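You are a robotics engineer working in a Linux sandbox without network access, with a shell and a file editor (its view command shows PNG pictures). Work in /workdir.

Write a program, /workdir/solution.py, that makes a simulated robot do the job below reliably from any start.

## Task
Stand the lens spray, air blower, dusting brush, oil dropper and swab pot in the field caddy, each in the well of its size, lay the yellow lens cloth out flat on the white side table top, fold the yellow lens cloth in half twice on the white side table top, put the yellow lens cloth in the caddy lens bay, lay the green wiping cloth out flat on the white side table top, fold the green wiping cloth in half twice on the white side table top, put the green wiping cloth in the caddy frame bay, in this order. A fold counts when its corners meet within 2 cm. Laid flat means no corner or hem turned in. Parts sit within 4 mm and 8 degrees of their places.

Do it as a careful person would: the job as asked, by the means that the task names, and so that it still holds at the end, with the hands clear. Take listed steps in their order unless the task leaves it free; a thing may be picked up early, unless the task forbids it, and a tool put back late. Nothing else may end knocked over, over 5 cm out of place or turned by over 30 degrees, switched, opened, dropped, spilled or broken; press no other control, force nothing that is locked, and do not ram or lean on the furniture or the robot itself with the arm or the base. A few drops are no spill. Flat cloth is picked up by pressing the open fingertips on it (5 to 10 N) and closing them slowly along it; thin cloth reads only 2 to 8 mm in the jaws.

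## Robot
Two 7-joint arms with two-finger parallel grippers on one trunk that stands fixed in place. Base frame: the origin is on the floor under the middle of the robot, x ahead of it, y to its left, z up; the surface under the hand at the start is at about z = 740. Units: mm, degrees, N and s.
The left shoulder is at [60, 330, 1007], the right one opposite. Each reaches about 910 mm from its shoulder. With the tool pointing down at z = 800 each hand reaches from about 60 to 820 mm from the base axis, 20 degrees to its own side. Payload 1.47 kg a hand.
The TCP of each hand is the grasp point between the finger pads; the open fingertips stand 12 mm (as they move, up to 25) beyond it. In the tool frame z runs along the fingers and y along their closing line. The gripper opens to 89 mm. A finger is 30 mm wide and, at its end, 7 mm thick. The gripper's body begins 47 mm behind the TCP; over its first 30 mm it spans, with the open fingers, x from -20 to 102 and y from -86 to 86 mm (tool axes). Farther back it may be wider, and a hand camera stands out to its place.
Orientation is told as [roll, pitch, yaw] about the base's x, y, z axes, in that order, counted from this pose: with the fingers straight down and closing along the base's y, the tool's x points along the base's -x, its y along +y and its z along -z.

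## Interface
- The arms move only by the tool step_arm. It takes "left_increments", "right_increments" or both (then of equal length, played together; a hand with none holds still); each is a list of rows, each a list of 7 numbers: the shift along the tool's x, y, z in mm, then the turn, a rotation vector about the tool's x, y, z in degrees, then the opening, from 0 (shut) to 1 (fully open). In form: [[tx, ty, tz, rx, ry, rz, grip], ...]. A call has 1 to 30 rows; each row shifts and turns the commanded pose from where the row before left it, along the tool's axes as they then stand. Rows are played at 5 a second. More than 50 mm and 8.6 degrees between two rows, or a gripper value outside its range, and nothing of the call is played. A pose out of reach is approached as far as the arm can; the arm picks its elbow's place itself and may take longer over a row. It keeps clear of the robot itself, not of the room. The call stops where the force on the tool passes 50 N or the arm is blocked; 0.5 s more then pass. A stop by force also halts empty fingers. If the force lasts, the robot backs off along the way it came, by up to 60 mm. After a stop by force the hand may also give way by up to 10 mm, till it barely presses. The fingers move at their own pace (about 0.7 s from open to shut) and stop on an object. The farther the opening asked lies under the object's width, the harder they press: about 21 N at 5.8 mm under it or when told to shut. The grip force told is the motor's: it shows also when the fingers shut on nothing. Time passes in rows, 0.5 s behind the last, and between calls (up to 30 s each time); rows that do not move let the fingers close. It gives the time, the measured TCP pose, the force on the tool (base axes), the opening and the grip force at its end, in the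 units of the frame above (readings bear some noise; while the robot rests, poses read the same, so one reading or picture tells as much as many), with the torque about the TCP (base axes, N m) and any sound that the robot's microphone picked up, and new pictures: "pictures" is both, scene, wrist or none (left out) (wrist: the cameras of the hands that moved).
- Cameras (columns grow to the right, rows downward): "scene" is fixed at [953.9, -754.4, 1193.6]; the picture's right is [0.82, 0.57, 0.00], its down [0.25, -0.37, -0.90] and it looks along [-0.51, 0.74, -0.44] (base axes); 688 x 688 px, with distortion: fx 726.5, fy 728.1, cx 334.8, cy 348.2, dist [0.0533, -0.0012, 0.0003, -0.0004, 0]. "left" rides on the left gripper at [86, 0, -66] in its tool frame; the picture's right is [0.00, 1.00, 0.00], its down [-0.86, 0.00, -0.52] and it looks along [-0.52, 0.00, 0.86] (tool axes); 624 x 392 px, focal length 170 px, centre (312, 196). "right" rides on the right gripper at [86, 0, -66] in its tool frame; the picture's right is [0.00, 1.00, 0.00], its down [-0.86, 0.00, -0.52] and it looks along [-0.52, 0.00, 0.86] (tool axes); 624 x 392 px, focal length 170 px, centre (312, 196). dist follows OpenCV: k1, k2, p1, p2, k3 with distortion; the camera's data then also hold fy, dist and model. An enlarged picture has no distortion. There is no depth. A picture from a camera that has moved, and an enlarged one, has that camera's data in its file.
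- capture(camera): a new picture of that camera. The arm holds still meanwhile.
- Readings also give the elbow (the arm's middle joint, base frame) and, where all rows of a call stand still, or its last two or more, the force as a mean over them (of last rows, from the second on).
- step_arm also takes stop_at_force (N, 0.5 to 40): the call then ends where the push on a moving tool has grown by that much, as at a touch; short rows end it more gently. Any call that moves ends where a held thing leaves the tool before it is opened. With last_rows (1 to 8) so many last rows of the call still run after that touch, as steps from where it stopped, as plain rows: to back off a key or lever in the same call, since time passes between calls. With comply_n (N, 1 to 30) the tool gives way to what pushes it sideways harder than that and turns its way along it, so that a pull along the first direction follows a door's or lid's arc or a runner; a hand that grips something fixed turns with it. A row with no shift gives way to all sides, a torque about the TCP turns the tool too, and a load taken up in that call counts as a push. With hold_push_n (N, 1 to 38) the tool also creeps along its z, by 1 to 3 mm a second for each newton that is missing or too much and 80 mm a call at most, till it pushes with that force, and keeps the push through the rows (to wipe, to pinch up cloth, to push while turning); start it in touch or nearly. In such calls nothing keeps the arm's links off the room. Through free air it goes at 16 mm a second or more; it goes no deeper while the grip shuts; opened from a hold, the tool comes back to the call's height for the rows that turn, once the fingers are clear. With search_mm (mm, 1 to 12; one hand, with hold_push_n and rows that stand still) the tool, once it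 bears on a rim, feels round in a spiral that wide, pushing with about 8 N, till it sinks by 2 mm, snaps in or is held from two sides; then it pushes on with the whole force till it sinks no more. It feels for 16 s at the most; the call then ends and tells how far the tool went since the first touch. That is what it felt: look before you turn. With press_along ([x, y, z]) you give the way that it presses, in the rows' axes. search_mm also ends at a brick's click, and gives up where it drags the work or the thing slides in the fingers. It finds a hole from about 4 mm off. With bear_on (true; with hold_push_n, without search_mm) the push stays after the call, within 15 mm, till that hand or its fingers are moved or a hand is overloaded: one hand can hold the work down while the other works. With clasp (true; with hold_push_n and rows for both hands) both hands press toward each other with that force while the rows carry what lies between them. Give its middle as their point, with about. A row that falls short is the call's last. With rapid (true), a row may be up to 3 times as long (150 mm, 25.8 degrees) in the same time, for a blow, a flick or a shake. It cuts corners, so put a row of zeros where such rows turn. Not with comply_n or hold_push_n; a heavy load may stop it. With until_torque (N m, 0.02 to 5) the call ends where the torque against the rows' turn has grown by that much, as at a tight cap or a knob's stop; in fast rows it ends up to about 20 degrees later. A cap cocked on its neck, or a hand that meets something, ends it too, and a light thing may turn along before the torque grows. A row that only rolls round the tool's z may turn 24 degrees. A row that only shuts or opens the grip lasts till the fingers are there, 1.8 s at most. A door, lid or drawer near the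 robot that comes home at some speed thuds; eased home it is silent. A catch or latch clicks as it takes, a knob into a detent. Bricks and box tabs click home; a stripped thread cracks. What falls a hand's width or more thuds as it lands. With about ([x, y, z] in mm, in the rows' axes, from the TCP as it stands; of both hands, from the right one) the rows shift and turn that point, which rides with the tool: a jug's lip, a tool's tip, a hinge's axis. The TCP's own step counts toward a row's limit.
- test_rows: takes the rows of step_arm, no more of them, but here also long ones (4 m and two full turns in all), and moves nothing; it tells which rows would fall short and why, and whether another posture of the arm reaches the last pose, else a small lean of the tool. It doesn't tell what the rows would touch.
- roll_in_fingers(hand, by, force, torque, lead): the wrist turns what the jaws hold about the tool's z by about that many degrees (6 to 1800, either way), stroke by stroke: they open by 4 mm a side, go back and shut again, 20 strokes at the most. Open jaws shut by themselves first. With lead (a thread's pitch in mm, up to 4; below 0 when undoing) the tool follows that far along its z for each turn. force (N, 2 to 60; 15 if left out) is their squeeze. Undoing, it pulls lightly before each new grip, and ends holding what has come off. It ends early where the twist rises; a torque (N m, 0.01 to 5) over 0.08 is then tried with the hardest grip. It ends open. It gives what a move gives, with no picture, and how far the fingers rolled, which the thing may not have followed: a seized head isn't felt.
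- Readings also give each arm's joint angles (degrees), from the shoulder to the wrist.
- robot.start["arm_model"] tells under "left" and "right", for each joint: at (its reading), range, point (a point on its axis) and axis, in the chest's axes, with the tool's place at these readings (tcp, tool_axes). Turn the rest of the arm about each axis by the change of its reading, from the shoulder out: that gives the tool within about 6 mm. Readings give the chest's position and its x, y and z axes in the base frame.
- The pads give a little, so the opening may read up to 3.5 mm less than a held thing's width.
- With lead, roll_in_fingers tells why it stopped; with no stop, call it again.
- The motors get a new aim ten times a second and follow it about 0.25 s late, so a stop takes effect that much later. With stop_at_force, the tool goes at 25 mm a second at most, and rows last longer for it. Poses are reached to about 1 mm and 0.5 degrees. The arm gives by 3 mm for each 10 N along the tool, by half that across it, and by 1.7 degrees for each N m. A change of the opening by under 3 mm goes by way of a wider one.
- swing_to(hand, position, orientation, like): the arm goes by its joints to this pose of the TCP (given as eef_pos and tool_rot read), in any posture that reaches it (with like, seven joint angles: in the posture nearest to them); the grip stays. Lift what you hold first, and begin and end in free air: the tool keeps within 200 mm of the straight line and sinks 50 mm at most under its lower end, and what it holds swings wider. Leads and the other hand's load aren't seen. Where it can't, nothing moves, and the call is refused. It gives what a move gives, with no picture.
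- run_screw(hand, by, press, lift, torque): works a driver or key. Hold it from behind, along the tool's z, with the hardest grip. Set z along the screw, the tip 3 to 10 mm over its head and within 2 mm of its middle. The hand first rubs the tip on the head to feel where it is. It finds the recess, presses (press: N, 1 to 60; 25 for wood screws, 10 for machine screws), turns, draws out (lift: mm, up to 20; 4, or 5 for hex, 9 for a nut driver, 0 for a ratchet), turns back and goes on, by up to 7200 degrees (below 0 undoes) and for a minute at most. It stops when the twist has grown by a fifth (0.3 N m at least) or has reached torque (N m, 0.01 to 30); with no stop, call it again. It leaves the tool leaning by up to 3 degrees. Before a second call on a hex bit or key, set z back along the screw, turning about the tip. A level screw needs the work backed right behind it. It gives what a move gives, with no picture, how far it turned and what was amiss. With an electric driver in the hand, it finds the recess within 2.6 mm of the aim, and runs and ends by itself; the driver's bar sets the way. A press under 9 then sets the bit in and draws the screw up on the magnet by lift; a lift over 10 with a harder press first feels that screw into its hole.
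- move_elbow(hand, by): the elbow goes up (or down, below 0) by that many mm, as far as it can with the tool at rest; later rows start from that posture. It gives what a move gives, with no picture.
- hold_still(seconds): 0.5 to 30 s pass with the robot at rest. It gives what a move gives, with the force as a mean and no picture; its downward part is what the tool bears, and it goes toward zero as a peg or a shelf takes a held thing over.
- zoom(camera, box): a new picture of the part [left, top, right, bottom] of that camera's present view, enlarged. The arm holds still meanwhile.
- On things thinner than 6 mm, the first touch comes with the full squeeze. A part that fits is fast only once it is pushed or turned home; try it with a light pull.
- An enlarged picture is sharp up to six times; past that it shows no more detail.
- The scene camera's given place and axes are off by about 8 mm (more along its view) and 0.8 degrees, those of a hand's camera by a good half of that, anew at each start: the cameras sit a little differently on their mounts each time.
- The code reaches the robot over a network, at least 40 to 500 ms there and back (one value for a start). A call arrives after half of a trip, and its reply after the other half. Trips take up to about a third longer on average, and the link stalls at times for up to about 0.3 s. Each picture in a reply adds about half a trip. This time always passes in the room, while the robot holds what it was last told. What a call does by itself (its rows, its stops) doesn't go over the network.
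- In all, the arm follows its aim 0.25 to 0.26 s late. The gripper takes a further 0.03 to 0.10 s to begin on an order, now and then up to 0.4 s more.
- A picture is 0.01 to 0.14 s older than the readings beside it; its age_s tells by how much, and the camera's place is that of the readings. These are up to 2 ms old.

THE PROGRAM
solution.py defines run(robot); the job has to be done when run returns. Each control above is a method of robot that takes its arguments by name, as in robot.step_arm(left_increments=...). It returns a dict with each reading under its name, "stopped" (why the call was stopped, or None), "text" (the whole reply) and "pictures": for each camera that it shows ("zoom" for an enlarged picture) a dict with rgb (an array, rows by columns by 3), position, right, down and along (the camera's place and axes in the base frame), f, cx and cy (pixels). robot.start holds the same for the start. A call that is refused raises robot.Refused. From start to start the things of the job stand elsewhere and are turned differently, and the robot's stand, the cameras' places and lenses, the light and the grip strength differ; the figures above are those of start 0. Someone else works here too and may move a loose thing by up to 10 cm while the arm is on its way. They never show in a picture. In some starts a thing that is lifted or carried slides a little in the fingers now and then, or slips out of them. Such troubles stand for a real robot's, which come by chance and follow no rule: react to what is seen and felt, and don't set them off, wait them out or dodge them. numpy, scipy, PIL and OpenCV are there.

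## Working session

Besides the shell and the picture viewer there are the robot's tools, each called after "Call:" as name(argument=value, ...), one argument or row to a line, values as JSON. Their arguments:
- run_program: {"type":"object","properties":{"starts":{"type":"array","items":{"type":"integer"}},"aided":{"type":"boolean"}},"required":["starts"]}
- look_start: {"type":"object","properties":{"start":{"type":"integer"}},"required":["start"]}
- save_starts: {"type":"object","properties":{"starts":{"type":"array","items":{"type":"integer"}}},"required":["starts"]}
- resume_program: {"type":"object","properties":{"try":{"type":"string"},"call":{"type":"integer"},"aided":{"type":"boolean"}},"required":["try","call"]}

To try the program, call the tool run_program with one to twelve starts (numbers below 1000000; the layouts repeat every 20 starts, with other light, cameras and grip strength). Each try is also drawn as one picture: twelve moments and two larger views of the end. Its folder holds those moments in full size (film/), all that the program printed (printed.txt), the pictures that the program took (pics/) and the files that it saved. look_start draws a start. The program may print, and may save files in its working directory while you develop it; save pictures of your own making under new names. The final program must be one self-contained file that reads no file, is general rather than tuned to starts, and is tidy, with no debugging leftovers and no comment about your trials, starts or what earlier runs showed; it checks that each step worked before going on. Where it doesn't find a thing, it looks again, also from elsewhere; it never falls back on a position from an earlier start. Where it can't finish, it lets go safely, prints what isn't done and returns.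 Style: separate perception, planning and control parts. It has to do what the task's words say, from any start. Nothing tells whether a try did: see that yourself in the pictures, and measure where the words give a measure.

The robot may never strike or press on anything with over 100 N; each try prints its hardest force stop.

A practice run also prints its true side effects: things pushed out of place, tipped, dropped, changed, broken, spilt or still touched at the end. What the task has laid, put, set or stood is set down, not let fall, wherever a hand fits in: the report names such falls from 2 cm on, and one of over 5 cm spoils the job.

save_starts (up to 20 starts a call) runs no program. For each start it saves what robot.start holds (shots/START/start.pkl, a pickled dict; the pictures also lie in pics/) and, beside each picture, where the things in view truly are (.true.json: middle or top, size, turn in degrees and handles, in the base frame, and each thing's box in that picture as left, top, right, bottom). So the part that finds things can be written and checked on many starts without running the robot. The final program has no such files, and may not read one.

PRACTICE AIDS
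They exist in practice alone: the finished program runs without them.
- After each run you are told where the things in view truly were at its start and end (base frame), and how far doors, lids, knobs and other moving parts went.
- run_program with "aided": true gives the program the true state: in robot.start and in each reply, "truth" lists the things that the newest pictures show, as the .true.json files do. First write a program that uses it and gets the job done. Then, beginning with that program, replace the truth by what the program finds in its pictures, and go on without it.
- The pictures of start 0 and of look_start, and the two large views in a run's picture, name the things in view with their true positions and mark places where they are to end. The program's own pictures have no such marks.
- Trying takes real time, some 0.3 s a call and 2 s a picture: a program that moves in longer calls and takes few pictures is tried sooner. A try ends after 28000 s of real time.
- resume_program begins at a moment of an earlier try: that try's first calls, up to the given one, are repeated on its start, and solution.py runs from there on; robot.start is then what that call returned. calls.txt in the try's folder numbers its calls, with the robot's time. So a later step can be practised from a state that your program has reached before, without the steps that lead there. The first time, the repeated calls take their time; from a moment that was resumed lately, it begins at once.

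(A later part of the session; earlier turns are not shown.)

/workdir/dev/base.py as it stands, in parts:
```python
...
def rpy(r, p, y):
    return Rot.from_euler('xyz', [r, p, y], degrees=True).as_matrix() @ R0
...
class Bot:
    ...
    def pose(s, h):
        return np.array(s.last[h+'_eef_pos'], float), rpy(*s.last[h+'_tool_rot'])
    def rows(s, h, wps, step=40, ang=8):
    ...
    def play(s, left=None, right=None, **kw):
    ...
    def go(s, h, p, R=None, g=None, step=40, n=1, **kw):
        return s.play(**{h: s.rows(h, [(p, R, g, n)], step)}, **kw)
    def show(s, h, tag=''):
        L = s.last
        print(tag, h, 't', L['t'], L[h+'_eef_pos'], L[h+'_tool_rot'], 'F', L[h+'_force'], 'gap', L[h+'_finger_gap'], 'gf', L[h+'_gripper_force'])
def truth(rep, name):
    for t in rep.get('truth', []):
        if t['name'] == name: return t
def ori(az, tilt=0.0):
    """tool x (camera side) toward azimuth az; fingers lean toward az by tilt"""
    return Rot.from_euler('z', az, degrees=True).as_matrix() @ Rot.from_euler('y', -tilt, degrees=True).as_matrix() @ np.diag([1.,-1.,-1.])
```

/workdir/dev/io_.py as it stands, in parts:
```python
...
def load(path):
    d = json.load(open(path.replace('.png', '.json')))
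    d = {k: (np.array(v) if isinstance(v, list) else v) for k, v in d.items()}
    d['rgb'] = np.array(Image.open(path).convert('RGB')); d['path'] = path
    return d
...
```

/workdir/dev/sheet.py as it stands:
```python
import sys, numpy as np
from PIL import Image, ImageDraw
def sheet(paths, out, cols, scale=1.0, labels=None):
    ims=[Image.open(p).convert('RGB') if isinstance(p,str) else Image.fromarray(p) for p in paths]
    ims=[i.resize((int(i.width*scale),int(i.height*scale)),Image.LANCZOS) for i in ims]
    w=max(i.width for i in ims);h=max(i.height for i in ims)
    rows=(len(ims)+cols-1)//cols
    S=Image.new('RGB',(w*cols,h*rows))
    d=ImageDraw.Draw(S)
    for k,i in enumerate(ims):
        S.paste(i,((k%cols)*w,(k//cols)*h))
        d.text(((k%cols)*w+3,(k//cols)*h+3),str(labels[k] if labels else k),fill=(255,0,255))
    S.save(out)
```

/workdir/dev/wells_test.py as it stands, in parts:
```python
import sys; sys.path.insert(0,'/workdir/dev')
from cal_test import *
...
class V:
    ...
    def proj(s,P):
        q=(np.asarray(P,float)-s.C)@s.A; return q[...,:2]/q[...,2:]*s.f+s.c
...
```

View /workdir/viz/s0.png

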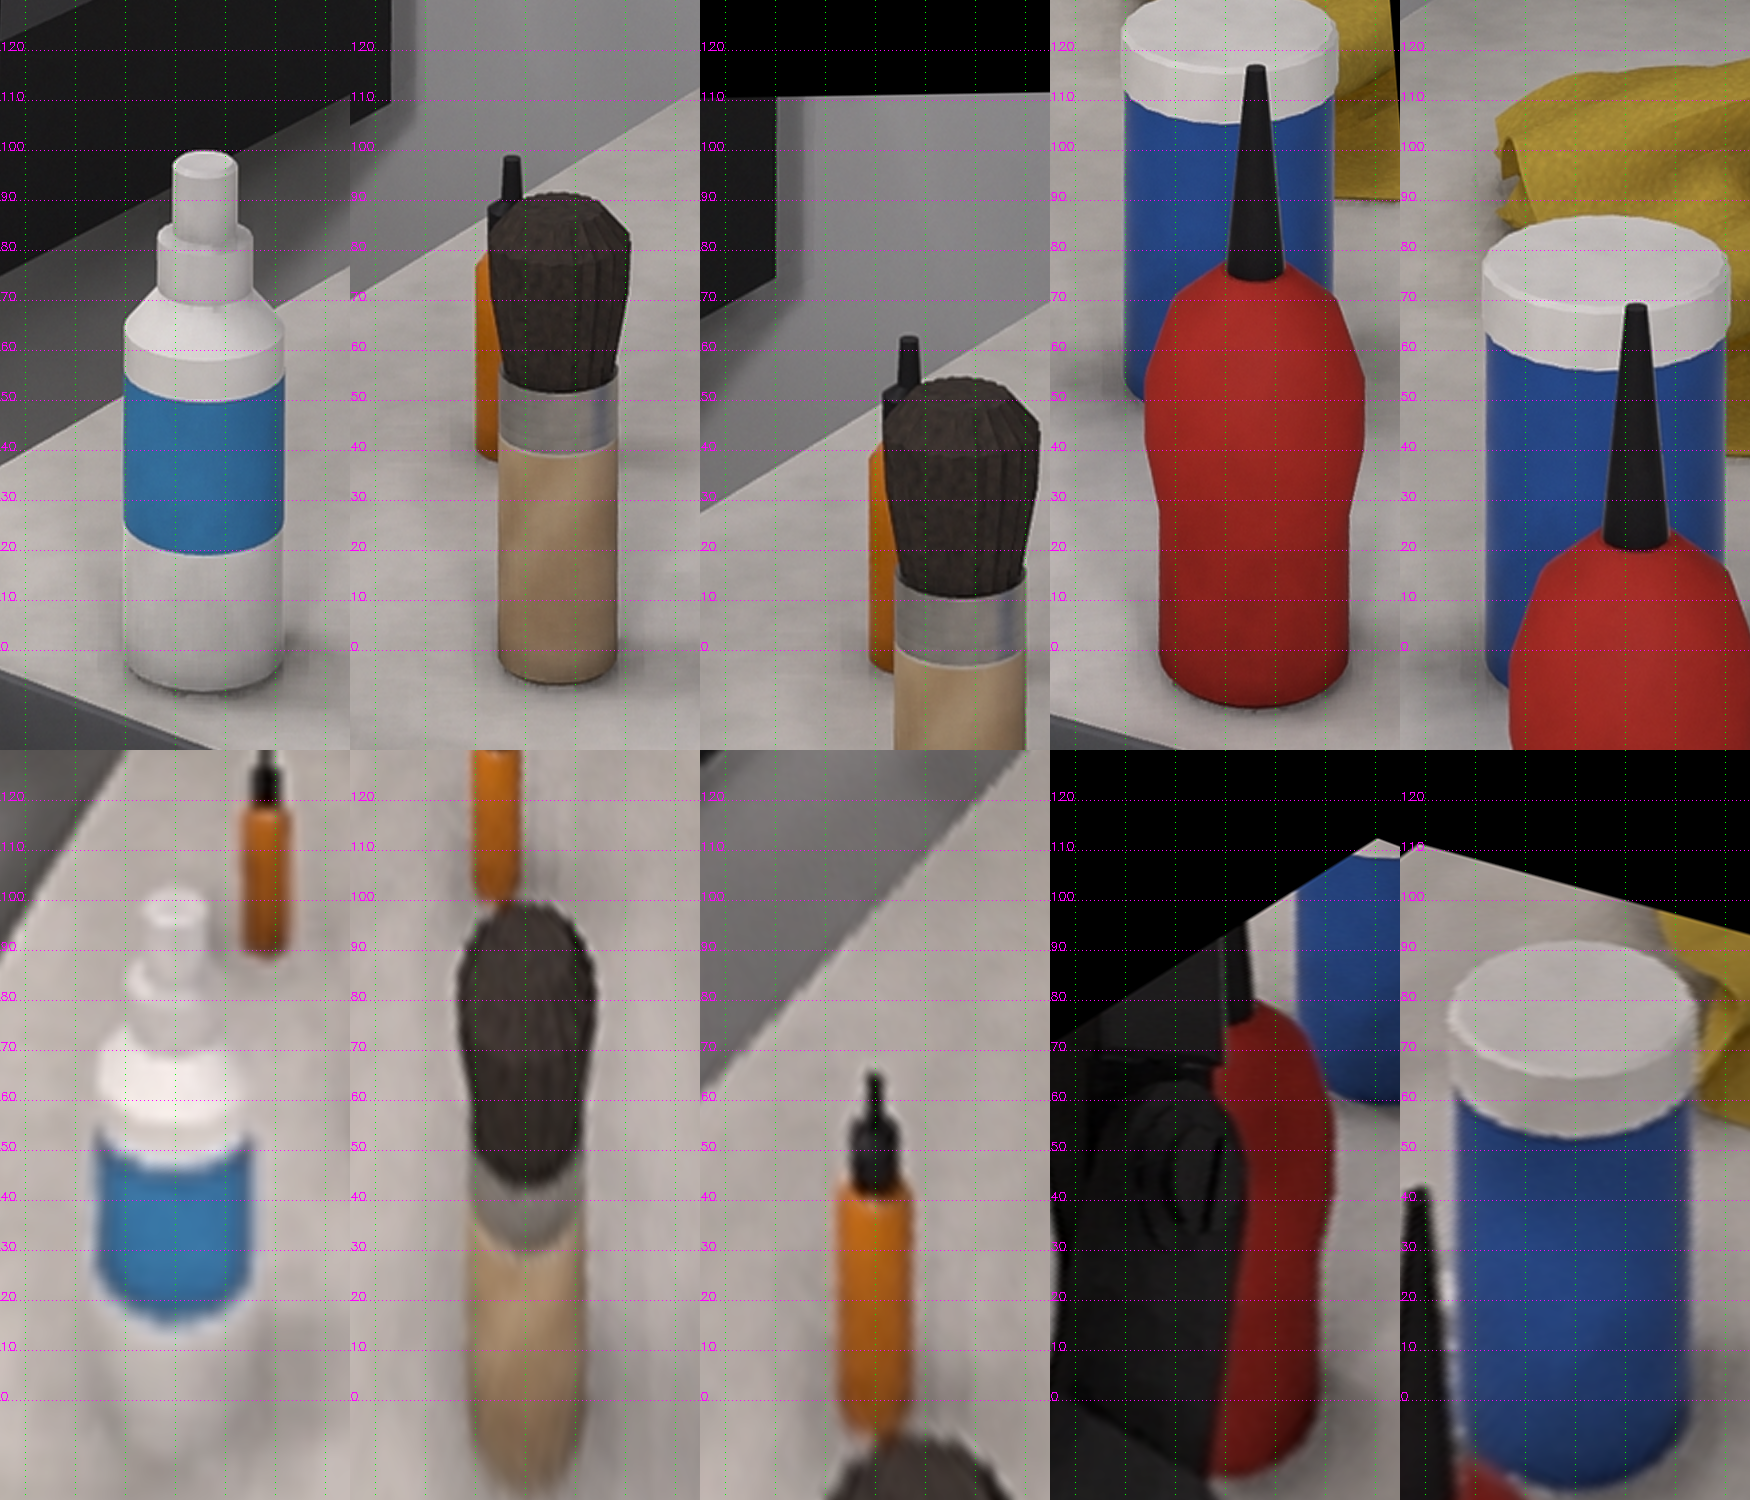

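```bash
cd /workdir; cat > dev/grip_test.py <<'E'
import sys; sys.path.insert(0,'/workdir/dev')
from wells_test import *
import pickle
from base import rpy
def side(i,h,ax):
    s=pickle.load(open(f'shots/{i}/start.pkl','rb')); v=V(s['pictures']['scene'],np.zeros(6))
    p=np.array(s[h+'_eef_pos']); R=rpy(*s[h+'_tool_rot'])
    Zs,S=np.meshgrid(np.arange(-260,40,.4),np.arange(-130,130,.4),indexing='ij')
    uv=v.proj(p+S[...,None]*R[:,ax]+Zs[...,None]*R[:,2]).astype(np.float32)
    im=cv2.remap(v.rgb,uv[...,0],uv[...,1],cv2.INTER_CUBIC)
    for z in range(-260,40,20):
        r=int((z+260)/.4); im[r,::4]=(255,0,255); cv2.putText(im,str(z),(0,r),0,.4,(255,0,255))
    for s in range(-120,121,20): im[::6,int((s+130)/.4)]=(0,255,0); cv2.putText(im,str(s),(int((s+130)/.4),740),0,.4,(0,0,255))
    return im
Image.fromarray(np.hstack([side(14,'right',0),side(16,'right',1)])).save('viz/s0.png')
E
python3 dev/grip_test.py
```

```text
(no output)
```

View /workdir/viz/s0.png

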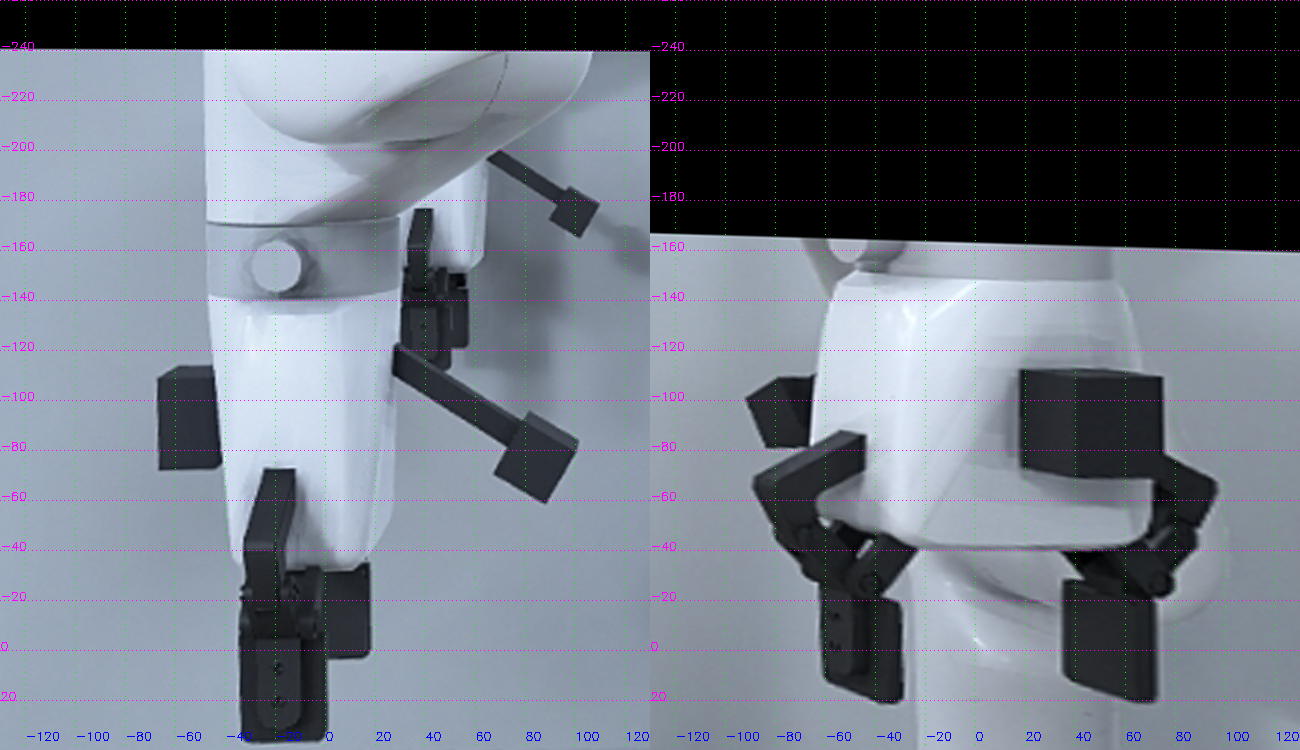

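```bash
cd /workdir; cat > dev/items0.py <<'E'
from base import *
WELL={'lens spray':(128.3,0),'air blower':(192,43),'dusting brush':(128.3,60),'oil dropper':(128.3,-60),'swab pot':(192,-43)}
GR={'lens spray':(62,8,32),'air blower':(62,8,44),'dusting brush':(59,14,29),'oil dropper':(58,3,16),'swab pot':(75,5,50)}
def exact(b,h,p,R,tag=''):
    b.go(h,p,R)
    for k in range(3):
        q,Q=b.pose(h); e=q-p
        print('   ',tag,'err',e.round(1),round(np.linalg.norm(Rot.from_matrix(Q.T@R).as_rotvec(degrees=True)),1))
        if np.linalg.norm(e[:2])<.35: break
        b.go(h,p,R,n=2)
def place_all(b,T,azs={}):
    h='right'; cad=np.array(T['field caddy']['centre'])
    p,R=b.pose(h)
    b.go(h,[p[0],p[1],980],ori(100,15)); b.go(h,[p[0],p[1],960],ori(40,30))
    for n in WELL:
        c=np.array(T[n]['centre'][:2]); hh,ah,d=GR[n]
        az=azs.get(n,np.degrees(np.arctan2(c[1]+330,c[0]-60))); u=np.array([np.cos(np.radians(az)),np.sin(np.radians(az))])
        R=ori(az,30); g=np.r_[c-ah*u,740+hh]
        b.go(h,[g[0],g[1],930],R,(d+20)/89)
        exact(b,h,g,R,'pick')
        b.go(h,g,R,0,n=4); b.show(h,n+' grasp')
        b.go(h,[g[0],g[1],940],R,pictures='wrist'); b.show(h,'lift')
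        w=cad[:2]+WELL[n]; az=-3 if n=='air blower' else 10; u=np.array([np.cos(np.radians(az)),np.sin(np.radians(az))])
        R=ori(az,30); g=np.r_[w-ah*u,744+hh]
        b.go(h,[g[0],g[1],930],R)
        exact(b,h,g+[0,0,31],R,'well')
        b.go(h,g+[0,0,-3],R,step=5,stop_at_force=5); b.show(h,'down'); dz=b.pose(h)[0][2]-g[2]; print('   dz',dz)
        if dz>8:
            b.play(right=[[0,0,0,0,0,0,0]]*3,hold_push_n=8,search_mm=5,press_along=list(map(float,R.T@[0,0,-1]))); b.show(h,'search'); print([l for l in b.last['text'].split('\n') if not l.startswith(('left_','right_','chest'))])
        p,_=b.pose(h)
        b.go(h,p,R,(d+8)/89,n=3); b.go(h,[p[0],p[1],930],R,pictures='wrist')
        print(n,truth(b.last,n))
E
cat > solution.py <<'E'
import sys; sys.path.insert(0,'/workdir/dev')
from items0 import *
def run(robot):
    b = Bot(robot); T={t['name']:t for t in robot.start['truth']}
    for k in range(6):
        b.play(right=[[-0.3,0,0,0,0,0,1]]); print(b.last['right_eef_pos'])
    place_all(b,T)
    b.go('right',[450,-100,1000],ori(20,30))
    print('.'*1500)
E
```

```text
(no output)
```

Call:
run_program(
  starts=[5],
  aided=true,
)

```text
start 5: the program ran to its end; ended at 122 s after 80 calls; force stops 0; side effects: none; picture: runs/004_start5/film.png
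truly, at the start (base frame, mm): dusting brush middle [407.0, 149.0, 785.0], turned 146.0 degrees; lens spray middle [452.0, 12.0, 790.0], turned 65.0 degrees; oil dropper middle [306.0, -47.0, 772.0], turned -72.0 degrees; air blower middle [540.0, 40.0, 799.0], turned -49.0 degrees; swab pot middle [361.0, 44.0, 780.0], turned 62.0 degrees; yellow lens cloth middle [417.0, 313.0, 755.0], its own corners [[340.0, 347.0, 741.0], [391.0, 320.0, 741.0], [497.0, 216.0, 741.0], [355.0, 313.0, 760.0]], 27% lying open; white side table top top [560.0, 98.0, 740.0], turned -90.0 degrees; caddy lens bay top [394.0, -177.0, 744.0], turned -90.0 degrees; green wiping cloth middle [565.0, 322.0, 757.0], its own corners [[598.0, 371.0, 741.0], [621.0, 303.0, 742.0], [605.0, 305.0, 780.0], [471.0, 347.0, 741.0]], 26% lying open; caddy frame bay top [559.0, -177.0, 744.0], turned -90.0 degrees; field caddy middle [538.0, -177.0, 757.0], turned -90.0 degrees; stub aerial middle [495.0, -349.0, 795.0], turned -90.0 degrees; stub aerial middle [495.0, -393.0, 795.0], turned -90.0 degrees; green key cap middle [333.0, -365.0, 775.0], turned -90.0 degrees; round cell middle [435.0, -415.0, 781.0], turned -90.0 degrees; round cell middle [383.0, -415.0, 781.0], turned -90.0 degrees
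truly, at the end (base frame, mm): dusting brush middle [665.0, -118.0, 789.0], turned 101.0 degrees; lens spray middle [665.0, -178.0, 793.0], turned 35.0 degrees; oil dropper middle [665.0, -237.0, 776.0], turned -111.0 degrees; air blower middle [729.0, -134.0, 803.0], turned -90.0 degrees; swab pot middle [729.0, -220.0, 784.0], turned 22.0 degrees; yellow lens cloth middle [417.0, 313.0, 755.0], its own corners [[340.0, 347.0, 741.0], [391.0, 320.0, 741.0], [497.0, 216.0, 741.0], [355.0, 313.0, 760.0]], 27% lying open; white side table top top [560.0, 98.0, 740.0], turned -90.0 degrees; caddy lens bay top [394.0, -177.0, 744.0], turned -90.0 degrees; green wiping cloth middle [565.0, 322.0, 757.0], its own corners [[598.0, 371.0, 741.0], [621.0, 303.0, 742.0], [605.0, 305.0, 780.0], [471.0, 347.0, 741.0]], 26% lying open; caddy frame bay top [559.0, -177.0, 744.0], turned -90.0 degrees; field caddy middle [538.0, -177.0, 757.0], turned -90.0 degrees; stub aerial middle [495.0, -349.0, 795.0], turned -90.0 degrees; stub aerial middle [495.0, -393.0, 795.0], turned -90.0 degrees; green key cap middle [333.0, -365.0, 775.0], turned -90.0 degrees; round cell middle [435.0, -415.0, 781.0], turned -90.0 degrees; round cell middle [383.0, -415.0, 781.0], turned -90.0 degrees
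truly, parts that move: bench scale tare button slides from 0 (shut) to 2 (open) mm: -0 at the start, -0 to -0 on the way, -0 at the end; servo tester switch turns from -22 (shut) to 22 (open) degrees: -22 at the start, -22 to -22 on the way, -22 at the end
l dropper {'name': 'oil dropper', 'centre': [665.0, -237.0, 776.0], 'size': [16.0, 16.0, 64.0], 'yaw': -111.0, 'tilt': 0, 'foot_top_z': [744.0, 808.0]}
    pick err [-0.6  3.4 -0.6] 0.4
    pick err [-0.5 -0.3 -0.2] 0.4
    pick err [ 0.1 -1.2  0.4] 0.2
swab pot grasp right t 103.9 [357.6, 40.5, 814.8] [0.1, 29.7, -128.7] F [0.6, 0.6, 0.2] gap 48.3 gf 28.1
lift right t 105.7 [358.1, 41.5, 940.4] [0.2, 30.2, -128.7] F [0.2, -0.4, -0.8] gap 48.3 gf 28.0
    well err [ 1.6 -1.5 -0.9] 0.1
    well err [-0.5  0.9 -0.8] 0.1
    well err [ 0.1 -0.3  0. ] 0.1
stopped: stopped in row 7 (right hand): the force on the tool changed by as much as was asked; the commanded pose now lies on the row's line, as far along as the tool got
down right t 115.2 [725.3, -220.9, 818.3] [-0.1, 30.1, -170.0] F [0.6, 0.0, 1.9] gap 48.3 gf 28.0
   dz -0.7000000000000455
swab pot {'name': 'swab pot', 'centre': [729.0, -220.0, 784.0], 'size': [50.0, 50.0, 80.0], 'yaw': 22.0, 'tilt': 0, 'foot_top_z': [744.0, 824.0]}
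............................................................................................................................................................................................................................................................................................................................................................................................................................................................................................................................................................................................................................................................................................................................................................................................................................................................................................................................................................................................................................................................................................................................................................................................................................................................................................................................................................................................................................................................................................................................................................
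```

```bash
cd /workdir; cut -c1-170 runs/004_start5/printed.txt | head -70; tail -2 runs/004_start5/calls.txt
```

```text
[458.3, -65.3, 1032.0]
[458.3, -65.3, 1032.0]
[459.0, -64.5, 1031.8]
[459.0, -64.5, 1031.9]
[459.0, -64.5, 1031.9]
[459.0, -64.5, 1031.9]
    pick err [ 1.2 -1.6  0.7] 0.1
    pick err [-0.9  0.3  0.5] 0.1
    pick err [-0.3 -0.6  0.7] 0.1
lens spray grasp right t 17.0 [446.2, 6.9, 802.7] [0.0, 30.2, -138.8] F [-0.9, 0.3, 2.2] gap 31.8 gf 27.9
lift right t 18.4 [447.5, 5.1, 941.3] [0.0, 29.7, -139.3] F [0.0, 0.3, -0.5] gap 31.8 gf 27.3
    well err [-2.  -0.2  0. ] 0.2
    well err [-0.1  0.8  0. ] 0.3
    well err [ 0.4  0.2 -0.3] 0.4
stopped: stopped in row 7 (right hand): the force on the tool changed by as much as was asked; the commanded pose now lies on the row's line, as far along as the tool got
down right t 26.7 [659.5, -179.2, 806.7] [0.1, 30.1, -169.8] F [0.1, 0.1, -0.9] gap 31.8 gf 27.4
   dz 0.7000000000000455
lens spray {'name': 'lens spray', 'centre': [665.0, -178.0, 793.0], 'size': [32.0, 32.0, 99.0], 'yaw': 35.0, 'tilt': 0, 'foot_top_z': [744.0, 843.0]}
    pick err [ 1.2 -2.1 -2.3] 0.3
    pick err [-0.9 -0.5  0.7] 0.3
    pick err [-0.2  0.1 -0.3] 0.3
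air blower grasp right t 37.0 [534.0, 33.8, 801.8] [-0.2, 30.0, -142.6] F [0.0, 1.0, -0.1] gap 43.4 gf 28.0
lift right t 38.4 [534.1, 33.2, 939.8] [-0.3, 29.5, -142.1] F [-0.1, 0.5, 0.1] gap 43.4 gf 27.9
    well err [1.6 1.  0. ] 0.0
    well err [ 0.3  0.1 -1.9] 0.1
stopped: stopped in row 7 (right hand): the force on the tool changed by as much as was asked; the commanded pose now lies on the row's line, as far along as the tool got
down right t 46.4 [720.9, -133.2, 806.0] [0.0, 30.1, 177.0] F [0.6, -0.2, 0.4] gap 43.4 gf 28.1
   dz 0.0
air blower {'name': 'air blower', 'centre': [729.0, -134.0, 803.0], 'size': [44.0, 44.0, 118.0], 'yaw': -90.0, 'tilt': 0, 'foot_top_z': [744.0, 862.0]}
    pick err [-1.4  0.5  2.1] 0.3
    pick err [-0.2  0.3 -1.7] 0.4
    pick err [ 0.2 -0.4  0. ] 0.2
dusting brush grasp right t 58.6 [398.5, 137.8, 798.9] [0.0, 30.3, -126.3] F [0.9, -0.1, 2.7] gap 24.7 gf 28.1
lift right t 60.2 [399.0, 137.6, 939.7] [0.4, 29.5, -125.6] F [-0.2, 0.3, 0.2] gap 24.7 gf 28.0
    well err [-1.2  3.3 -0.4] 0.2
    well err [-1.1 -1.5 -0.4] 0.5
    well err [-0.   0.   0.6] 0.4
stopped: stopped in row 7 (right hand): the force on the tool changed by as much as was asked; the commanded pose now lies on the row's line, as far along as the tool got
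down right t 68.1 [652.0, -120.4, 803.0] [-0.2, 30.2, -169.9] F [1.9, 1.5, -0.3] gap 24.7 gf 27.8
   dz 0.0
dusting brush {'name': 'dusting brush', 'centre': [665.0, -118.0, 789.0], 'size': [29.0, 29.0, 90.0], 'yaw': 101.0, 'tilt': 0, 'foot_top_z': [744.0, 834.0]}
    pick err [-0.5  0.9  0.5] 0.2
    pick err [-0.3 -0.2  0.6] 0.1
    pick err [-0.4 -0.   0.6] 0.1
oil dropper grasp right t 80.2 [304.5, -49.1, 798.6] [-0.1, 29.6, -131.1] F [0.4, -1.0, -0.5] gap 16.0 gf 24.7
lift right t 82.0 [303.4, -49.1, 939.7] [-0.3, 30.2, -131.1] F [0.3, -0.2, 0.7] gap 16.0 gf 24.7
    well err [-1.3  0.5  0.4] 0.3
    well err [-0.6  0.  -1.2] 0.4
    well err [-1.1  0.  -0.8] 0.3
stopped: stopped in row 7 (right hand): the force on the tool changed by as much as was asked; the commanded pose now lies on the row's line, as far along as the tool got
down right t 91.6 [662.7, -237.7, 802.8] [0.2, 30.2, -169.9] F [-0.1, 0.1, -0.2] gap 16.0 gf 24.8
   dz 0.7999999999999545
oil dropper {'name': 'oil dropper', 'centre': [665.0, -237.0, 776.0], 'size': [16.0, 16.0, 64.0], 'yaw': -111.0, 'tilt': 0, 'foot_top_z': [744.0, 808.0]}
    pick err [-0.6  3.4 -0.6] 0.4
    pick err [-0.5 -0.3 -0.2] 0.4
    pick err [ 0.1 -1.2  0.4] 0.2
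swab pot grasp right t 103.9 [357.6, 40.5, 814.8] [0.1, 29.7, -128.7] F [0.6, 0.6, 0.2] gap 48.3 gf 28.1
lift right t 105.7 [358.1, 41.5, 940.4] [0.2, 30.2, -128.7] F [0.2, -0.4, -0.8] gap 48.3 gf 28.0
    well err [ 1.6 -1.5 -0.9] 0.1
    well err [-0.5  0.9 -0.8] 0.1
    well err [ 0.1 -0.3  0. ] 0.1
stopped: stopped in row 7 (right hand): the force on the tool changed by as much as was asked; the commanded pose now lies on the row's line, as far along as the tool got
down right t 115.2 [725.3, -220.9, 818.3] [-0.1, 30.1, -170.0] F [0.6, 0.0, 1.9] gap 48.3 gf 28.0
   dz -0.7000000000000455
swab pot {'name': 'swab pot', 'centre': [729.0, -220.0, 784.0], 'size': [50.0, 50.0, 80.0], 'yaw': 22.0, 'tilt': 0, 'foot_top_z': [744.0, 824.0]}
..........................................................................................................................................................................
79 118.5 s step_arm
80 121.5 s step_arm
```

```bash
cd /workdir; cat > dev/cl0.py <<'E'
from base import *
Y='yellow lens cloth'; G='green wiping cloth'
def st(b,n,tag=''):
    t=truth(b.last,n)
    if t: print(tag,'t',b.last['t'],'open',t['lies_open'],'top',t['top_z'],[[int(v) for v in c] for c in t['own_corners']])
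    return t
def extra(b): return [l for l in b.last['text'].split('\n') if not l.startswith(('left_','right_','chest','t:'))]
def touch(b,h,xy,R,gap,z0=785,f=4):
    b.go(h,[xy[0],xy[1],z0],R,gap/89)
    b.go(h,[xy[0],xy[1],755],R,step=5,stop_at_force=f); b.show(h,'touch')
def close(b,h,gap,n=8,push=7):
    rows=[[0,0,0,0,0,0,gap/89*(1-(k+1)/n)] for k in range(n)]+[[0,0,0,0,0,0,0]]*2
    b.play(**{h:rows},hold_push_n=push); b.grip[h]=0; b.show(h,'closed'); print(extra(b))
def shot(b,cam,box=None):
    return b.r.zoom(camera=cam,box=box) if box else b.r.capture(camera=cam)
def zoom_at(b,p,half=200):
    c=b.scene; q=np.array(p)-c['position']; z=q@c['along']; u=c['cx']+c['f']*(q@c['right'])/z; v=c['cy']+c['f']*(q@c['down'])/z; w=half*c['f']/z
    w=min(w,343); u=np.clip(u,w,688-w); v=np.clip(v,w,688-w)
    r=b.r.zoom(camera='scene',box=[int(u-w),int(v-w),int(u+w),int(v+w)]); b.last={**b.last,'truth':r.get('truth',[])}; return r
def mk(robot):
    b=Bot(robot); b.scene=robot.capture(camera='scene')['pictures']['scene']; return b
E
cat > solution.py <<'E'
import sys; sys.path.insert(0,'/workdir/dev')
from cl0 import *
def run(robot):
    b = mk(robot); h='left'; t0=time.time()
    b.go(h,[430,280,950],ori(-100)); b.go(h,[430,280,900],ori(-45)); b.show(h); print(b.last['left_joint angles'],b.last['left_elbow'])
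    R=ori(-45)
    b.go(h,[482,218,850],R,0.35)
    touch(b,h,[482,218],R,30)
    zoom_at(b,[482,218,760],80); shot(b,h,[212,150,412,320])
    close(b,h,30)
    zoom_at(b,[482,218,760],80); st(b,Y,'closed')
    b.go(h,[482,218,850],R,step=20); b.show(h); zoom_at(b,[482,218,800],150); st(b,Y,'lift')
    b.go(h,[420,170,1170],R,step=30); b.show(h); zoom_at(b,[420,170,980],230); st(b,Y,'hang')
    b.last=robot.hold_still(seconds=2); zoom_at(b,[420,170,980],230); st(b,Y,'hang')
    shot(b,'left')
    b.go('right',[420,-100,950],ori(90,80),pictures='wrist'); b.show('right')
    print(time.time()-t0)
    print('.'*800)
E
```

```text
(no output)
```

Call:
resume_program(
  try="004_start5",
  call=80,
  aided=true,
)

```text
start 5: the program ran to its end; ended at 141 s after 19 calls; force stops 0; side effects: none; picture: runs/005_start5/film.png
truly, at the start (base frame, mm): dusting brush middle [407.0, 149.0, 785.0], turned 146.0 degrees; lens spray middle [452.0, 12.0, 790.0], turned 65.0 degrees; oil dropper middle [306.0, -47.0, 772.0], turned -72.0 degrees; air blower middle [540.0, 40.0, 799.0], turned -49.0 degrees; swab pot middle [361.0, 44.0, 780.0], turned 62.0 degrees; yellow lens cloth middle [417.0, 313.0, 755.0], its own corners [[340.0, 347.0, 741.0], [391.0, 320.0, 741.0], [497.0, 216.0, 741.0], [355.0, 313.0, 760.0]], 27% lying open; white side table top top [560.0, 98.0, 740.0], turned -90.0 degrees; caddy lens bay top [394.0, -177.0, 744.0], turned -90.0 degrees; green wiping cloth middle [565.0, 322.0, 757.0], its own corners [[598.0, 371.0, 741.0], [621.0, 303.0, 742.0], [605.0, 305.0, 780.0], [471.0, 347.0, 741.0]], 26% lying open; caddy frame bay top [559.0, -177.0, 744.0], turned -90.0 degrees; field caddy middle [538.0, -177.0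, 757.0], turned -90.0 degrees; stub aerial middle [495.0, -349.0, 795.0], turned -90.0 degrees; stub aerial middle [495.0, -393.0, 795.0], turned -90.0 degrees; green key cap middle [333.0, -365.0, 775.0], turned -90.0 degrees; round cell middle [435.0, -415.0, 781.0], turned -90.0 degrees; round cell middle [383.0, -415.0, 781.0], turned -90.0 degrees
truly, at the end (base frame, mm): dusting brush middle [665.0, -118.0, 789.0], turned 101.0 degrees; lens spray middle [665.0, -178.0, 793.0], turned 35.0 degrees; oil dropper middle [665.0, -237.0, 776.0], turned -111.0 degrees; air blower middle [729.0, -134.0, 803.0], turned -90.0 degrees; swab pot middle [729.0, -220.0, 784.0], turned 22.0 degrees; yellow lens cloth middle [417.0, 313.0, 755.0], its own corners [[340.0, 347.0, 741.0], [391.0, 320.0, 741.0], [497.0, 216.0, 741.0], [355.0, 313.0, 760.0]], 27% lying open; white side table top top [560.0, 98.0, 740.0], turned -90.0 degrees; caddy lens bay top [394.0, -177.0, 744.0], turned -90.0 degrees; green wiping cloth middle [565.0, 322.0, 757.0], its own corners [[598.0, 371.0, 741.0], [621.0, 303.0, 742.0], [605.0, 305.0, 780.0], [471.0, 347.0, 741.0]], 26% lying open; caddy frame bay top [559.0, -177.0, 744.0], turned -90.0 degrees; field caddy middle [538.0, -177.0, 757.0], turned -90.0 degrees; stub aerial middle [495.0, -349.0, 795.0], turned -90.0 degrees; green key cap middle [333.0, -365.0, 775.0], turned -90.0 degrees; stub aerial middle [495.0, -393.0, 795.0], turned -90.0 degrees; round cell middle [435.0, -415.0, 781.0], turned -90.0 degrees; round cell middle [383.0, -415.0, 781.0], turned -90.0 degrees
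truly, parts that move: bench scale tare button slides from 0 (shut) to 2 (open) mm: -0 at the start, -0 to -0 on the way, -0 at the end; servo tester switch turns from -22 (shut) to 22 (open) degrees: -22 at the start, -22 to -22 on the way, -22 at the end
 left t 126.3 [438.5, 309.2, 969.4] [0.0, 0.3, 57.9] F [-0.7, 0.3, 0.5] gap 88.8 gf 0.1
[-127.8, -115.4, 35.2, 124.5, 83.0, 148.6, 175.0] [259.0, 127.2, 916.6]
touch left t 130.9 [437.1, 309.3, 968.3] [0.0, 0.2, 58.3] F [0.4, 0.3, -0.3] gap 29.8 gf 0.1
closed left t 132.5 [436.3, 310.3, 962.7] [0.2, 0.6, 58.3] F [-0.7, -0.7, -0.2] gap 18.0 gf 0.1
['left hand out of reach, approached as far as the arm can: row 3 (row 3: joint 2, 7 at its end (1 is at the shoulder); short by 0.0 mm and 0.0 degrees)', "left joints allow a turn about the tool's z of: [360.0, 0.0]"]
closed t 132.5 open 0.27 top 782.0 [[340, 347, 741], [391, 320, 741], [497, 216, 741], [355, 313, 760]]
 left t 133.9 [436.4, 310.5, 962.7] [0.2, 0.6, 58.4] F [0.8, 0.2, -0.5] gap 0.2 gf 20.8
lift t 133.9 open 0.27 top 782.0 [[340, 347, 741], [391, 320, 741], [497, 216, 741], [355, 313, 760]]
 left t 134.8 [435.4, 310.5, 965.4] [0.2, 0.6, 58.8] F [0.3, -0.1, -0.4] gap 0.2 gf 20.2
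hang t 134.8 open 0.27 top 782.0 [[340, 347, 741], [391, 320, 741], [497, 216, 741], [355, 313, 760]]
hang t 137.5 open 0.27 top 782.0 [[340, 347, 741], [391, 320, 741], [497, 216, 741], [355, 313, 760]]
 right t 140.5 [420.4, -100.1, 947.7] [-0.8, 79.8, -91.1] F [0.0, 0.0, 0.7] gap 57.4 gf 0.1
46.12369990348816
................................................................................................................................................................................................................................................................................................................................................................................................................................................................................................................................................................................................................................................................................................................................................................................................................................
```

```bash
cd /workdir; cat > dev/ctl.py <<'E'
import numpy as np, cv2, time
from scipy.spatial.transform import Rotation as Rot
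from collections import namedtuple
SHOULDER = {"left": np.array([60.0, 330.0, 1007.0]), "right": np.array([60.0, -330.0, 1007.0])}
OPEN = 89.0
Pose = namedtuple("Pose", "pos heading tilt")
def wrap(a): return (a + 180.0) % 360.0 - 180.0
def unit(a): return np.array([np.cos(np.radians(a)), np.sin(np.radians(a))])
def bearing(v): return float(np.degrees(np.arctan2(v[1], v[0])))
def P(xy, z, heading, tilt=0.0): return Pose(np.array([xy[0], xy[1], z], float), float(heading), float(tilt))
def tool_axes(heading, tilt):
    return Rot.from_euler("ZY", [heading, -tilt], degrees=True).as_matrix() @ np.diag([1.0, -1.0, -1.0])
def arm_bearing(hand, xy): return bearing(np.asarray(xy)[:2] - SHOULDER[hand][:2])
class Arms:
    def __init__(s, robot):
        s.robot = robot; s.last = robot.start; s.aim = {}; s.gap = {}; s.target = {}
        for h in SHOULDER:
            s.aim[h] = s.measured(h); s.gap[h] = OPEN if s.last[h + "_finger_gap"] > 80 else 0.0 if s.last[h + "_gripper_force"] > 8 else s.last[h + "_finger_gap"]
            pos, R = s.aim[h]
            head = bearing(np.cross([0, 0, 1], R[:, 1])) ; 
            tilt = np.degrees(np.arctan2(R[2, 0], -R[2, 2]))
            j7 = s.last[h + "_joint angles"][6] * (1 if h == "left" else -1)
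            ref = arm_bearing(h, pos) + j7
            s.target[h] = Pose(pos, ref + wrap(head - ref), tilt)
    def measured(s, h):
        R = Rot.from_euler("xyz", s.last[h + "_tool_rot"], degrees=True).as_matrix() @ np.diag([-1.0, 1.0, -1.0])
        return np.array(s.last[h + "_eef_pos"], float), R
    def pos(s, h): return np.array(s.last[h + "_eef_pos"], float)
    def sync(s, h, gain):
        (p, R), (q, Q) = s.aim[h], s.measured(h)
        rv = Rot.from_matrix(R.T @ Q).as_rotvec()
        if np.linalg.norm(q - p) > 5 or np.linalg.norm(rv) > 0.04: gain = 1.0
        s.aim[h] = p + gain * (q - p), R @ Rot.from_rotvec(gain * rv).as_matrix()
        if gain == 1.0: s.target[h] = s.target[h]._replace(pos=q)
    def swing(s, h, pose):
        az = arm_bearing(h, pose.pos); sg = -1 if h == "left" else 1
        like = [sg * az, 0, 0, 105, 0, 75, sg * (az - pose.heading)]
        R = tool_axes(pose.heading, pose.tilt)
        s.last = s.robot.swing_to(hand=h, position=pose.pos.tolist(), like=like,
            orientation=Rot.from_matrix(R @ np.diag([-1.0, 1.0, -1.0])).as_euler("xyz", degrees=True).tolist())
        s.target[h] = pose; s.aim[h] = pose.pos, R; s.sync(h, 0.3)
    def play(s, tracks, **kw):
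        """tracks: hand -> list of (Pose, gap), one for each row"""
        n = max(len(t) for t in tracks.values())
        for i in range(0, n, 30):
            args = {}
            for h, t in tracks.items():
                p, R = s.aim[h]; rows = []
                for k in range(i, min(n, i + 30)):
                    pose, gap = t[min(k, len(t) - 1)]
                    Q = tool_axes(pose.heading, pose.tilt)
                    rows.append([*(R.T @ (pose.pos - p)).tolist(), *Rot.from_matrix(R.T @ Q).as_rotvec(degrees=True).tolist(), float(gap / OPEN)])
                    p, R = pose.pos, Q
                s.aim[h] = p, R; s.target[h] = pose; s.gap[h] = gap
                args[h + "_increments"] = rows
            s.last = s.robot.step_arm(**args, **kw)
            hard = bool(s.last["stopped"]) or "hold_push_n" in kw
            if hard or i + 30 >= n:
                for h in tracks: s.sync(h, 1.0 if hard else 0.3)
            if s.last["stopped"]: print('  stopped:', s.last["stopped"][:110]); return False
            if "out of reach" in s.last["text"]: print('  REACH', [l for l in s.last["text"].split('\n') if 'out of reach' in l])
        return True
    def path(s, h, poses, gap=None, step=40.0, rows=1):
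        out = []; a = s.target[h]
        for b in poses:
            n = int(np.ceil(max(rows, np.linalg.norm(b.pos - a.pos) / step, np.hypot(b.heading - a.heading, b.tilt - a.tilt) / 7.0)))
            out += [Pose(*(x + (y - x) * k / n for x, y in zip(a, b))) for k in range(1, n + 1)]
            a = b
        return [(p, s.gap[h] if gap is None else gap) for p in out]
    def go(s, h, *poses, gap=None, step=40.0, rows=1, **kw):
        return s.play({h: s.path(h, poses, gap, step, rows)}, **kw)
    def both(s, L, R, step=40.0, gap=None, **kw):
        tr = {"left": [], "right": []}; a = dict(s.target)
        for l, r in zip(L, R):
            b = {"left": l, "right": r}
            n = int(np.ceil(max(max(1, np.linalg.norm(b[h].pos - a[h].pos) / step, np.hypot(b[h].heading - a[h].heading, b[h].tilt - a[h].tilt) / 7.0) for h in b)))
            for h in b: tr[h] += [(Pose(*(x + (y - x) * k / n for x, y in zip(a[h], b[h]))), s.gap[h] if gap is None else gap) for k in range(1, n + 1)]
            a = b
        return s.play(tr, **kw)
    def show(s, h, tag=''):
        L = s.last
        print(tag, h, 't', L['t'], L[h+'_eef_pos'], 'F', L[h+'_force'], 'gap', L[h+'_finger_gap'], 'gf', L[h+'_gripper_force'], 'elb', [int(v) for v in L[h+'_elbow']])
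E
cat > dev/cl0.py <<'E'
from ctl import *
Y='yellow lens cloth'; G='green wiping cloth'
def truth(rep, name):
    for t in rep.get('truth', []):
        if t['name'] == name: return t
def st(b,n,tag=''):
    t=truth(b.last,n)
    if t: print(tag,'t',b.last['t'],'open',t['lies_open'],'top',t['top_z'],[[int(v) for v in c] for c in t['own_corners']])
    return t
def oc(b,n): return np.array(truth(b.last,n)['own_corners'])
def extra(b): return [l for l in b.last['text'].split('\n') if not l.startswith(('left_','right_','chest','t:'))]
def touch(b,h,xy,head,gap,z0=785,f=4,tilt=0):
    b.go(h,P(xy,z0,head,tilt),gap=gap)
    b.go(h,P(xy,755,head,tilt),step=5,stop_at_force=f); b.show(h,'touch')
def close(b,h,n=8,push=7):
    g=b.gap[h]; p=b.target[h]
    b.play({h:[(p,g*max(0,1-(k+1)/n)) for k in range(n+2)]},hold_push_n=push); b.show(h,'closed')
def shot(b,cam,box=None):
    return b.robot.zoom(camera=cam,box=box) if box else b.robot.capture(camera=cam)
def zoom_at(b,p,half=200):
    c=b.scene; q=np.array(p)-c['position']; z=q@c['along']; u=c['cx']+c['f']*(q@c['right'])/z; v=c['cy']+c['f']*(q@c['down'])/z; w=half*c['f']/z
    w=min(w,343); u=np.clip(u,w,688-w); v=np.clip(v,w,688-w)
    r=b.robot.zoom(camera='scene',box=[int(u-w),int(v-w),int(u+w),int(v+w)]); b.last={**b.last,'truth':r.get('truth',[])}; return r
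def mk(robot):
    b=Arms(robot); b.scene=robot.capture(camera='scene')['pictures']['scene']; return b
E
cat > dev/show.py <<'E'
import sys,glob; sys.path.insert(0,'/workdir/dev')
from sheet import sheet
import os
run=sys.argv[1]; cols=int(sys.argv[2]) if len(sys.argv)>2 else 4; sc=float(sys.argv[3]) if len(sys.argv)>3 else .6
run=glob.glob(f'/workdir/runs/{run}*')[0]
f=sorted(glob.glob(f'{run}/pics/*.png'))
if len(sys.argv)>4: f=eval('f['+sys.argv[4]+']')
sheet(f,'/workdir/viz/s0.png',cols,sc,labels=[os.path.basename(x)[:-4] for x in f]); print(len(f))
E
cat > solution.py <<'E'
import sys; sys.path.insert(0,'/workdir/dev')
from cl0 import *
def run(robot):
    b = mk(robot); h='left'; t0=time.time()
    b.swing(h,P([430,250],1000,0,0)); b.show(h); print(b.last['left_joint angles'])
    xy=[484,218]
    b.go(h,P(xy,850,45),gap=30)
    touch(b,h,xy,45,30)
    zoom_at(b,[482,218,760],80); shot(b,h,[212,150,412,320])
    close(b,h)
    zoom_at(b,[482,218,760],80); st(b,Y,'closed')
    b.go(h,P(xy,850,45),step=20); b.show(h); zoom_at(b,[482,218,800],150); st(b,Y,'lift')
    b.go(h,P([420,170],1170,45),step=30); b.show(h); zoom_at(b,[420,170,980],230); st(b,Y,'hang')
    b.last=robot.hold_still(seconds=2); zoom_at(b,[420,170,980],230); st(b,Y,'hang')
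    shot(b,'left')
    b.go('right',P([420,-100],950,90,100),gap=89,pictures='wrist'); b.show('right')
    print(time.time()-t0)
    print('.'*800)
E
```

```text
(no output)
```

Call:
resume_program(
  try="004_start5",
  call=80,
  aided=true,
)

```text
start 5: the program ran to its end; ended at 145 s after 17 calls; force stops 0; side effects: none; picture: runs/006_start5/film.png
truly, at the start (base frame, mm): dusting brush middle [407.0, 149.0, 785.0], turned 146.0 degrees; lens spray middle [452.0, 12.0, 790.0], turned 65.0 degrees; oil dropper middle [306.0, -47.0, 772.0], turned -72.0 degrees; air blower middle [540.0, 40.0, 799.0], turned -49.0 degrees; swab pot middle [361.0, 44.0, 780.0], turned 62.0 degrees; yellow lens cloth middle [417.0, 313.0, 755.0], its own corners [[340.0, 347.0, 741.0], [391.0, 320.0, 741.0], [497.0, 216.0, 741.0], [355.0, 313.0, 760.0]], 27% lying open; white side table top top [560.0, 98.0, 740.0], turned -90.0 degrees; caddy lens bay top [394.0, -177.0, 744.0], turned -90.0 degrees; green wiping cloth middle [565.0, 322.0, 757.0], its own corners [[598.0, 371.0, 741.0], [621.0, 303.0, 742.0], [605.0, 305.0, 780.0], [471.0, 347.0, 741.0]], 26% lying open; caddy frame bay top [559.0, -177.0, 744.0], turned -90.0 degrees; field caddy middle [538.0, -177.0, 757.0], turned -90.0 degrees; stub aerial middle [495.0, -349.0, 795.0], turned -90.0 degrees; stub aerial middle [495.0, -393.0, 795.0], turned -90.0 degrees; green key cap middle [333.0, -365.0, 775.0], turned -90.0 degrees; round cell middle [435.0, -415.0, 781.0], turned -90.0 degrees; round cell middle [383.0, -415.0, 781.0], turned -90.0 degrees
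truly, at the end (base frame, mm): dusting brush middle [665.0, -118.0, 789.0], turned 101.0 degrees; lens spray middle [665.0, -178.0, 793.0], turned 35.0 degrees; oil dropper middle [665.0, -237.0, 776.0], turned -111.0 degrees; air blower middle [729.0, -134.0, 803.0], turned -90.0 degrees; swab pot middle [729.0, -220.0, 784.0], turned 22.0 degrees; yellow lens cloth middle [423.0, 306.0, 752.0], its own corners [[344.0, 355.0, 741.0], [391.0, 320.0, 741.0], [507.0, 201.0, 741.0], [357.0, 314.0, 759.0]], 28% lying open; white side table top top [560.0, 98.0, 740.0], turned -90.0 degrees; caddy lens bay top [394.0, -177.0, 744.0], turned -90.0 degrees; green wiping cloth middle [565.0, 322.0, 757.0], its own corners [[598.0, 371.0, 741.0], [621.0, 303.0, 742.0], [605.0, 305.0, 780.0], [471.0, 347.0, 741.0]], 26% lying open; caddy frame bay top [559.0, -177.0, 744.0], turned -90.0 degrees; field caddy middle [538.0, -177.0, 757.0], turned -90.0 degrees; stub aerial middle [495.0, -349.0, 795.0], turned -90.0 degrees; green key cap middle [333.0, -365.0, 775.0], turned -90.0 degrees; stub aerial middle [495.0, -393.0, 795.0], turned -90.0 degrees; round cell middle [435.0, -415.0, 781.0], turned -90.0 degrees; round cell middle [383.0, -415.0, 781.0], turned -90.0 degrees
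 left t 125.4 [429.8, 249.8, 1000.5] F [0.2, 0.0, 0.0] gap 88.8 gf 0.1 elb [14, 337, 1302]
[11.1, -18.7, 1.0, 130.4, 0.3, 68.4, 11.7]
  stopped: stopped in row 6 (left hand): the force on the tool changed by as much as was asked; the commanded pose now li
touch left t 130.1 [484.3, 217.8, 766.9] F [-0.7, 0.0, 0.9] gap 29.8 gf 0.1 elb [190, 302, 1277]
closed left t 133.3 [485.1, 217.7, 766.4] F [-0.2, 1.1, 6.3] gap 0.1 gf 20.5 elb [190, 302, 1277]
closed t 133.3 open 0.28 top 780.0 [[344, 355, 741], [391, 319, 741], [508, 200, 741], [357, 313, 759]]
 left t 135.0 [483.4, 218.2, 846.2] F [-0.4, 0.2, -0.2] gap 0.1 gf 21.6 elb [131, 316, 1293]
lift t 135.0 open 0.28 top 780.0 [[344, 355, 741], [391, 320, 741], [507, 201, 741], [357, 314, 759]]
 left t 137.9 [419.9, 168.6, 1168.2] F [-1.0, -0.7, 0.6] gap 0.1 gf 21.2 elb [38, 325, 1305]
hang t 137.9 open 0.28 top 780.0 [[344, 355, 741], [391, 320, 741], [507, 201, 741], [357, 314, 759]]
hang t 140.6 open 0.28 top 780.0 [[344, 355, 741], [391, 320, 741], [507, 201, 741], [357, 314, 759]]
 right t 144.6 [419.7, -100.3, 949.3] F [-0.1, 0.4, 0.4] gap 88.9 gf 0.0 elb [107, -608, 907]
63.57388257980347
................................................................................................................................................................................................................................................................................................................................................................................................................................................................................................................................................................................................................................................................................................................................................................................................................................
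```

```bash
cd /workdir; python3 dev/show.py 006 4 .68 ' -9:'
```

```text
9
```

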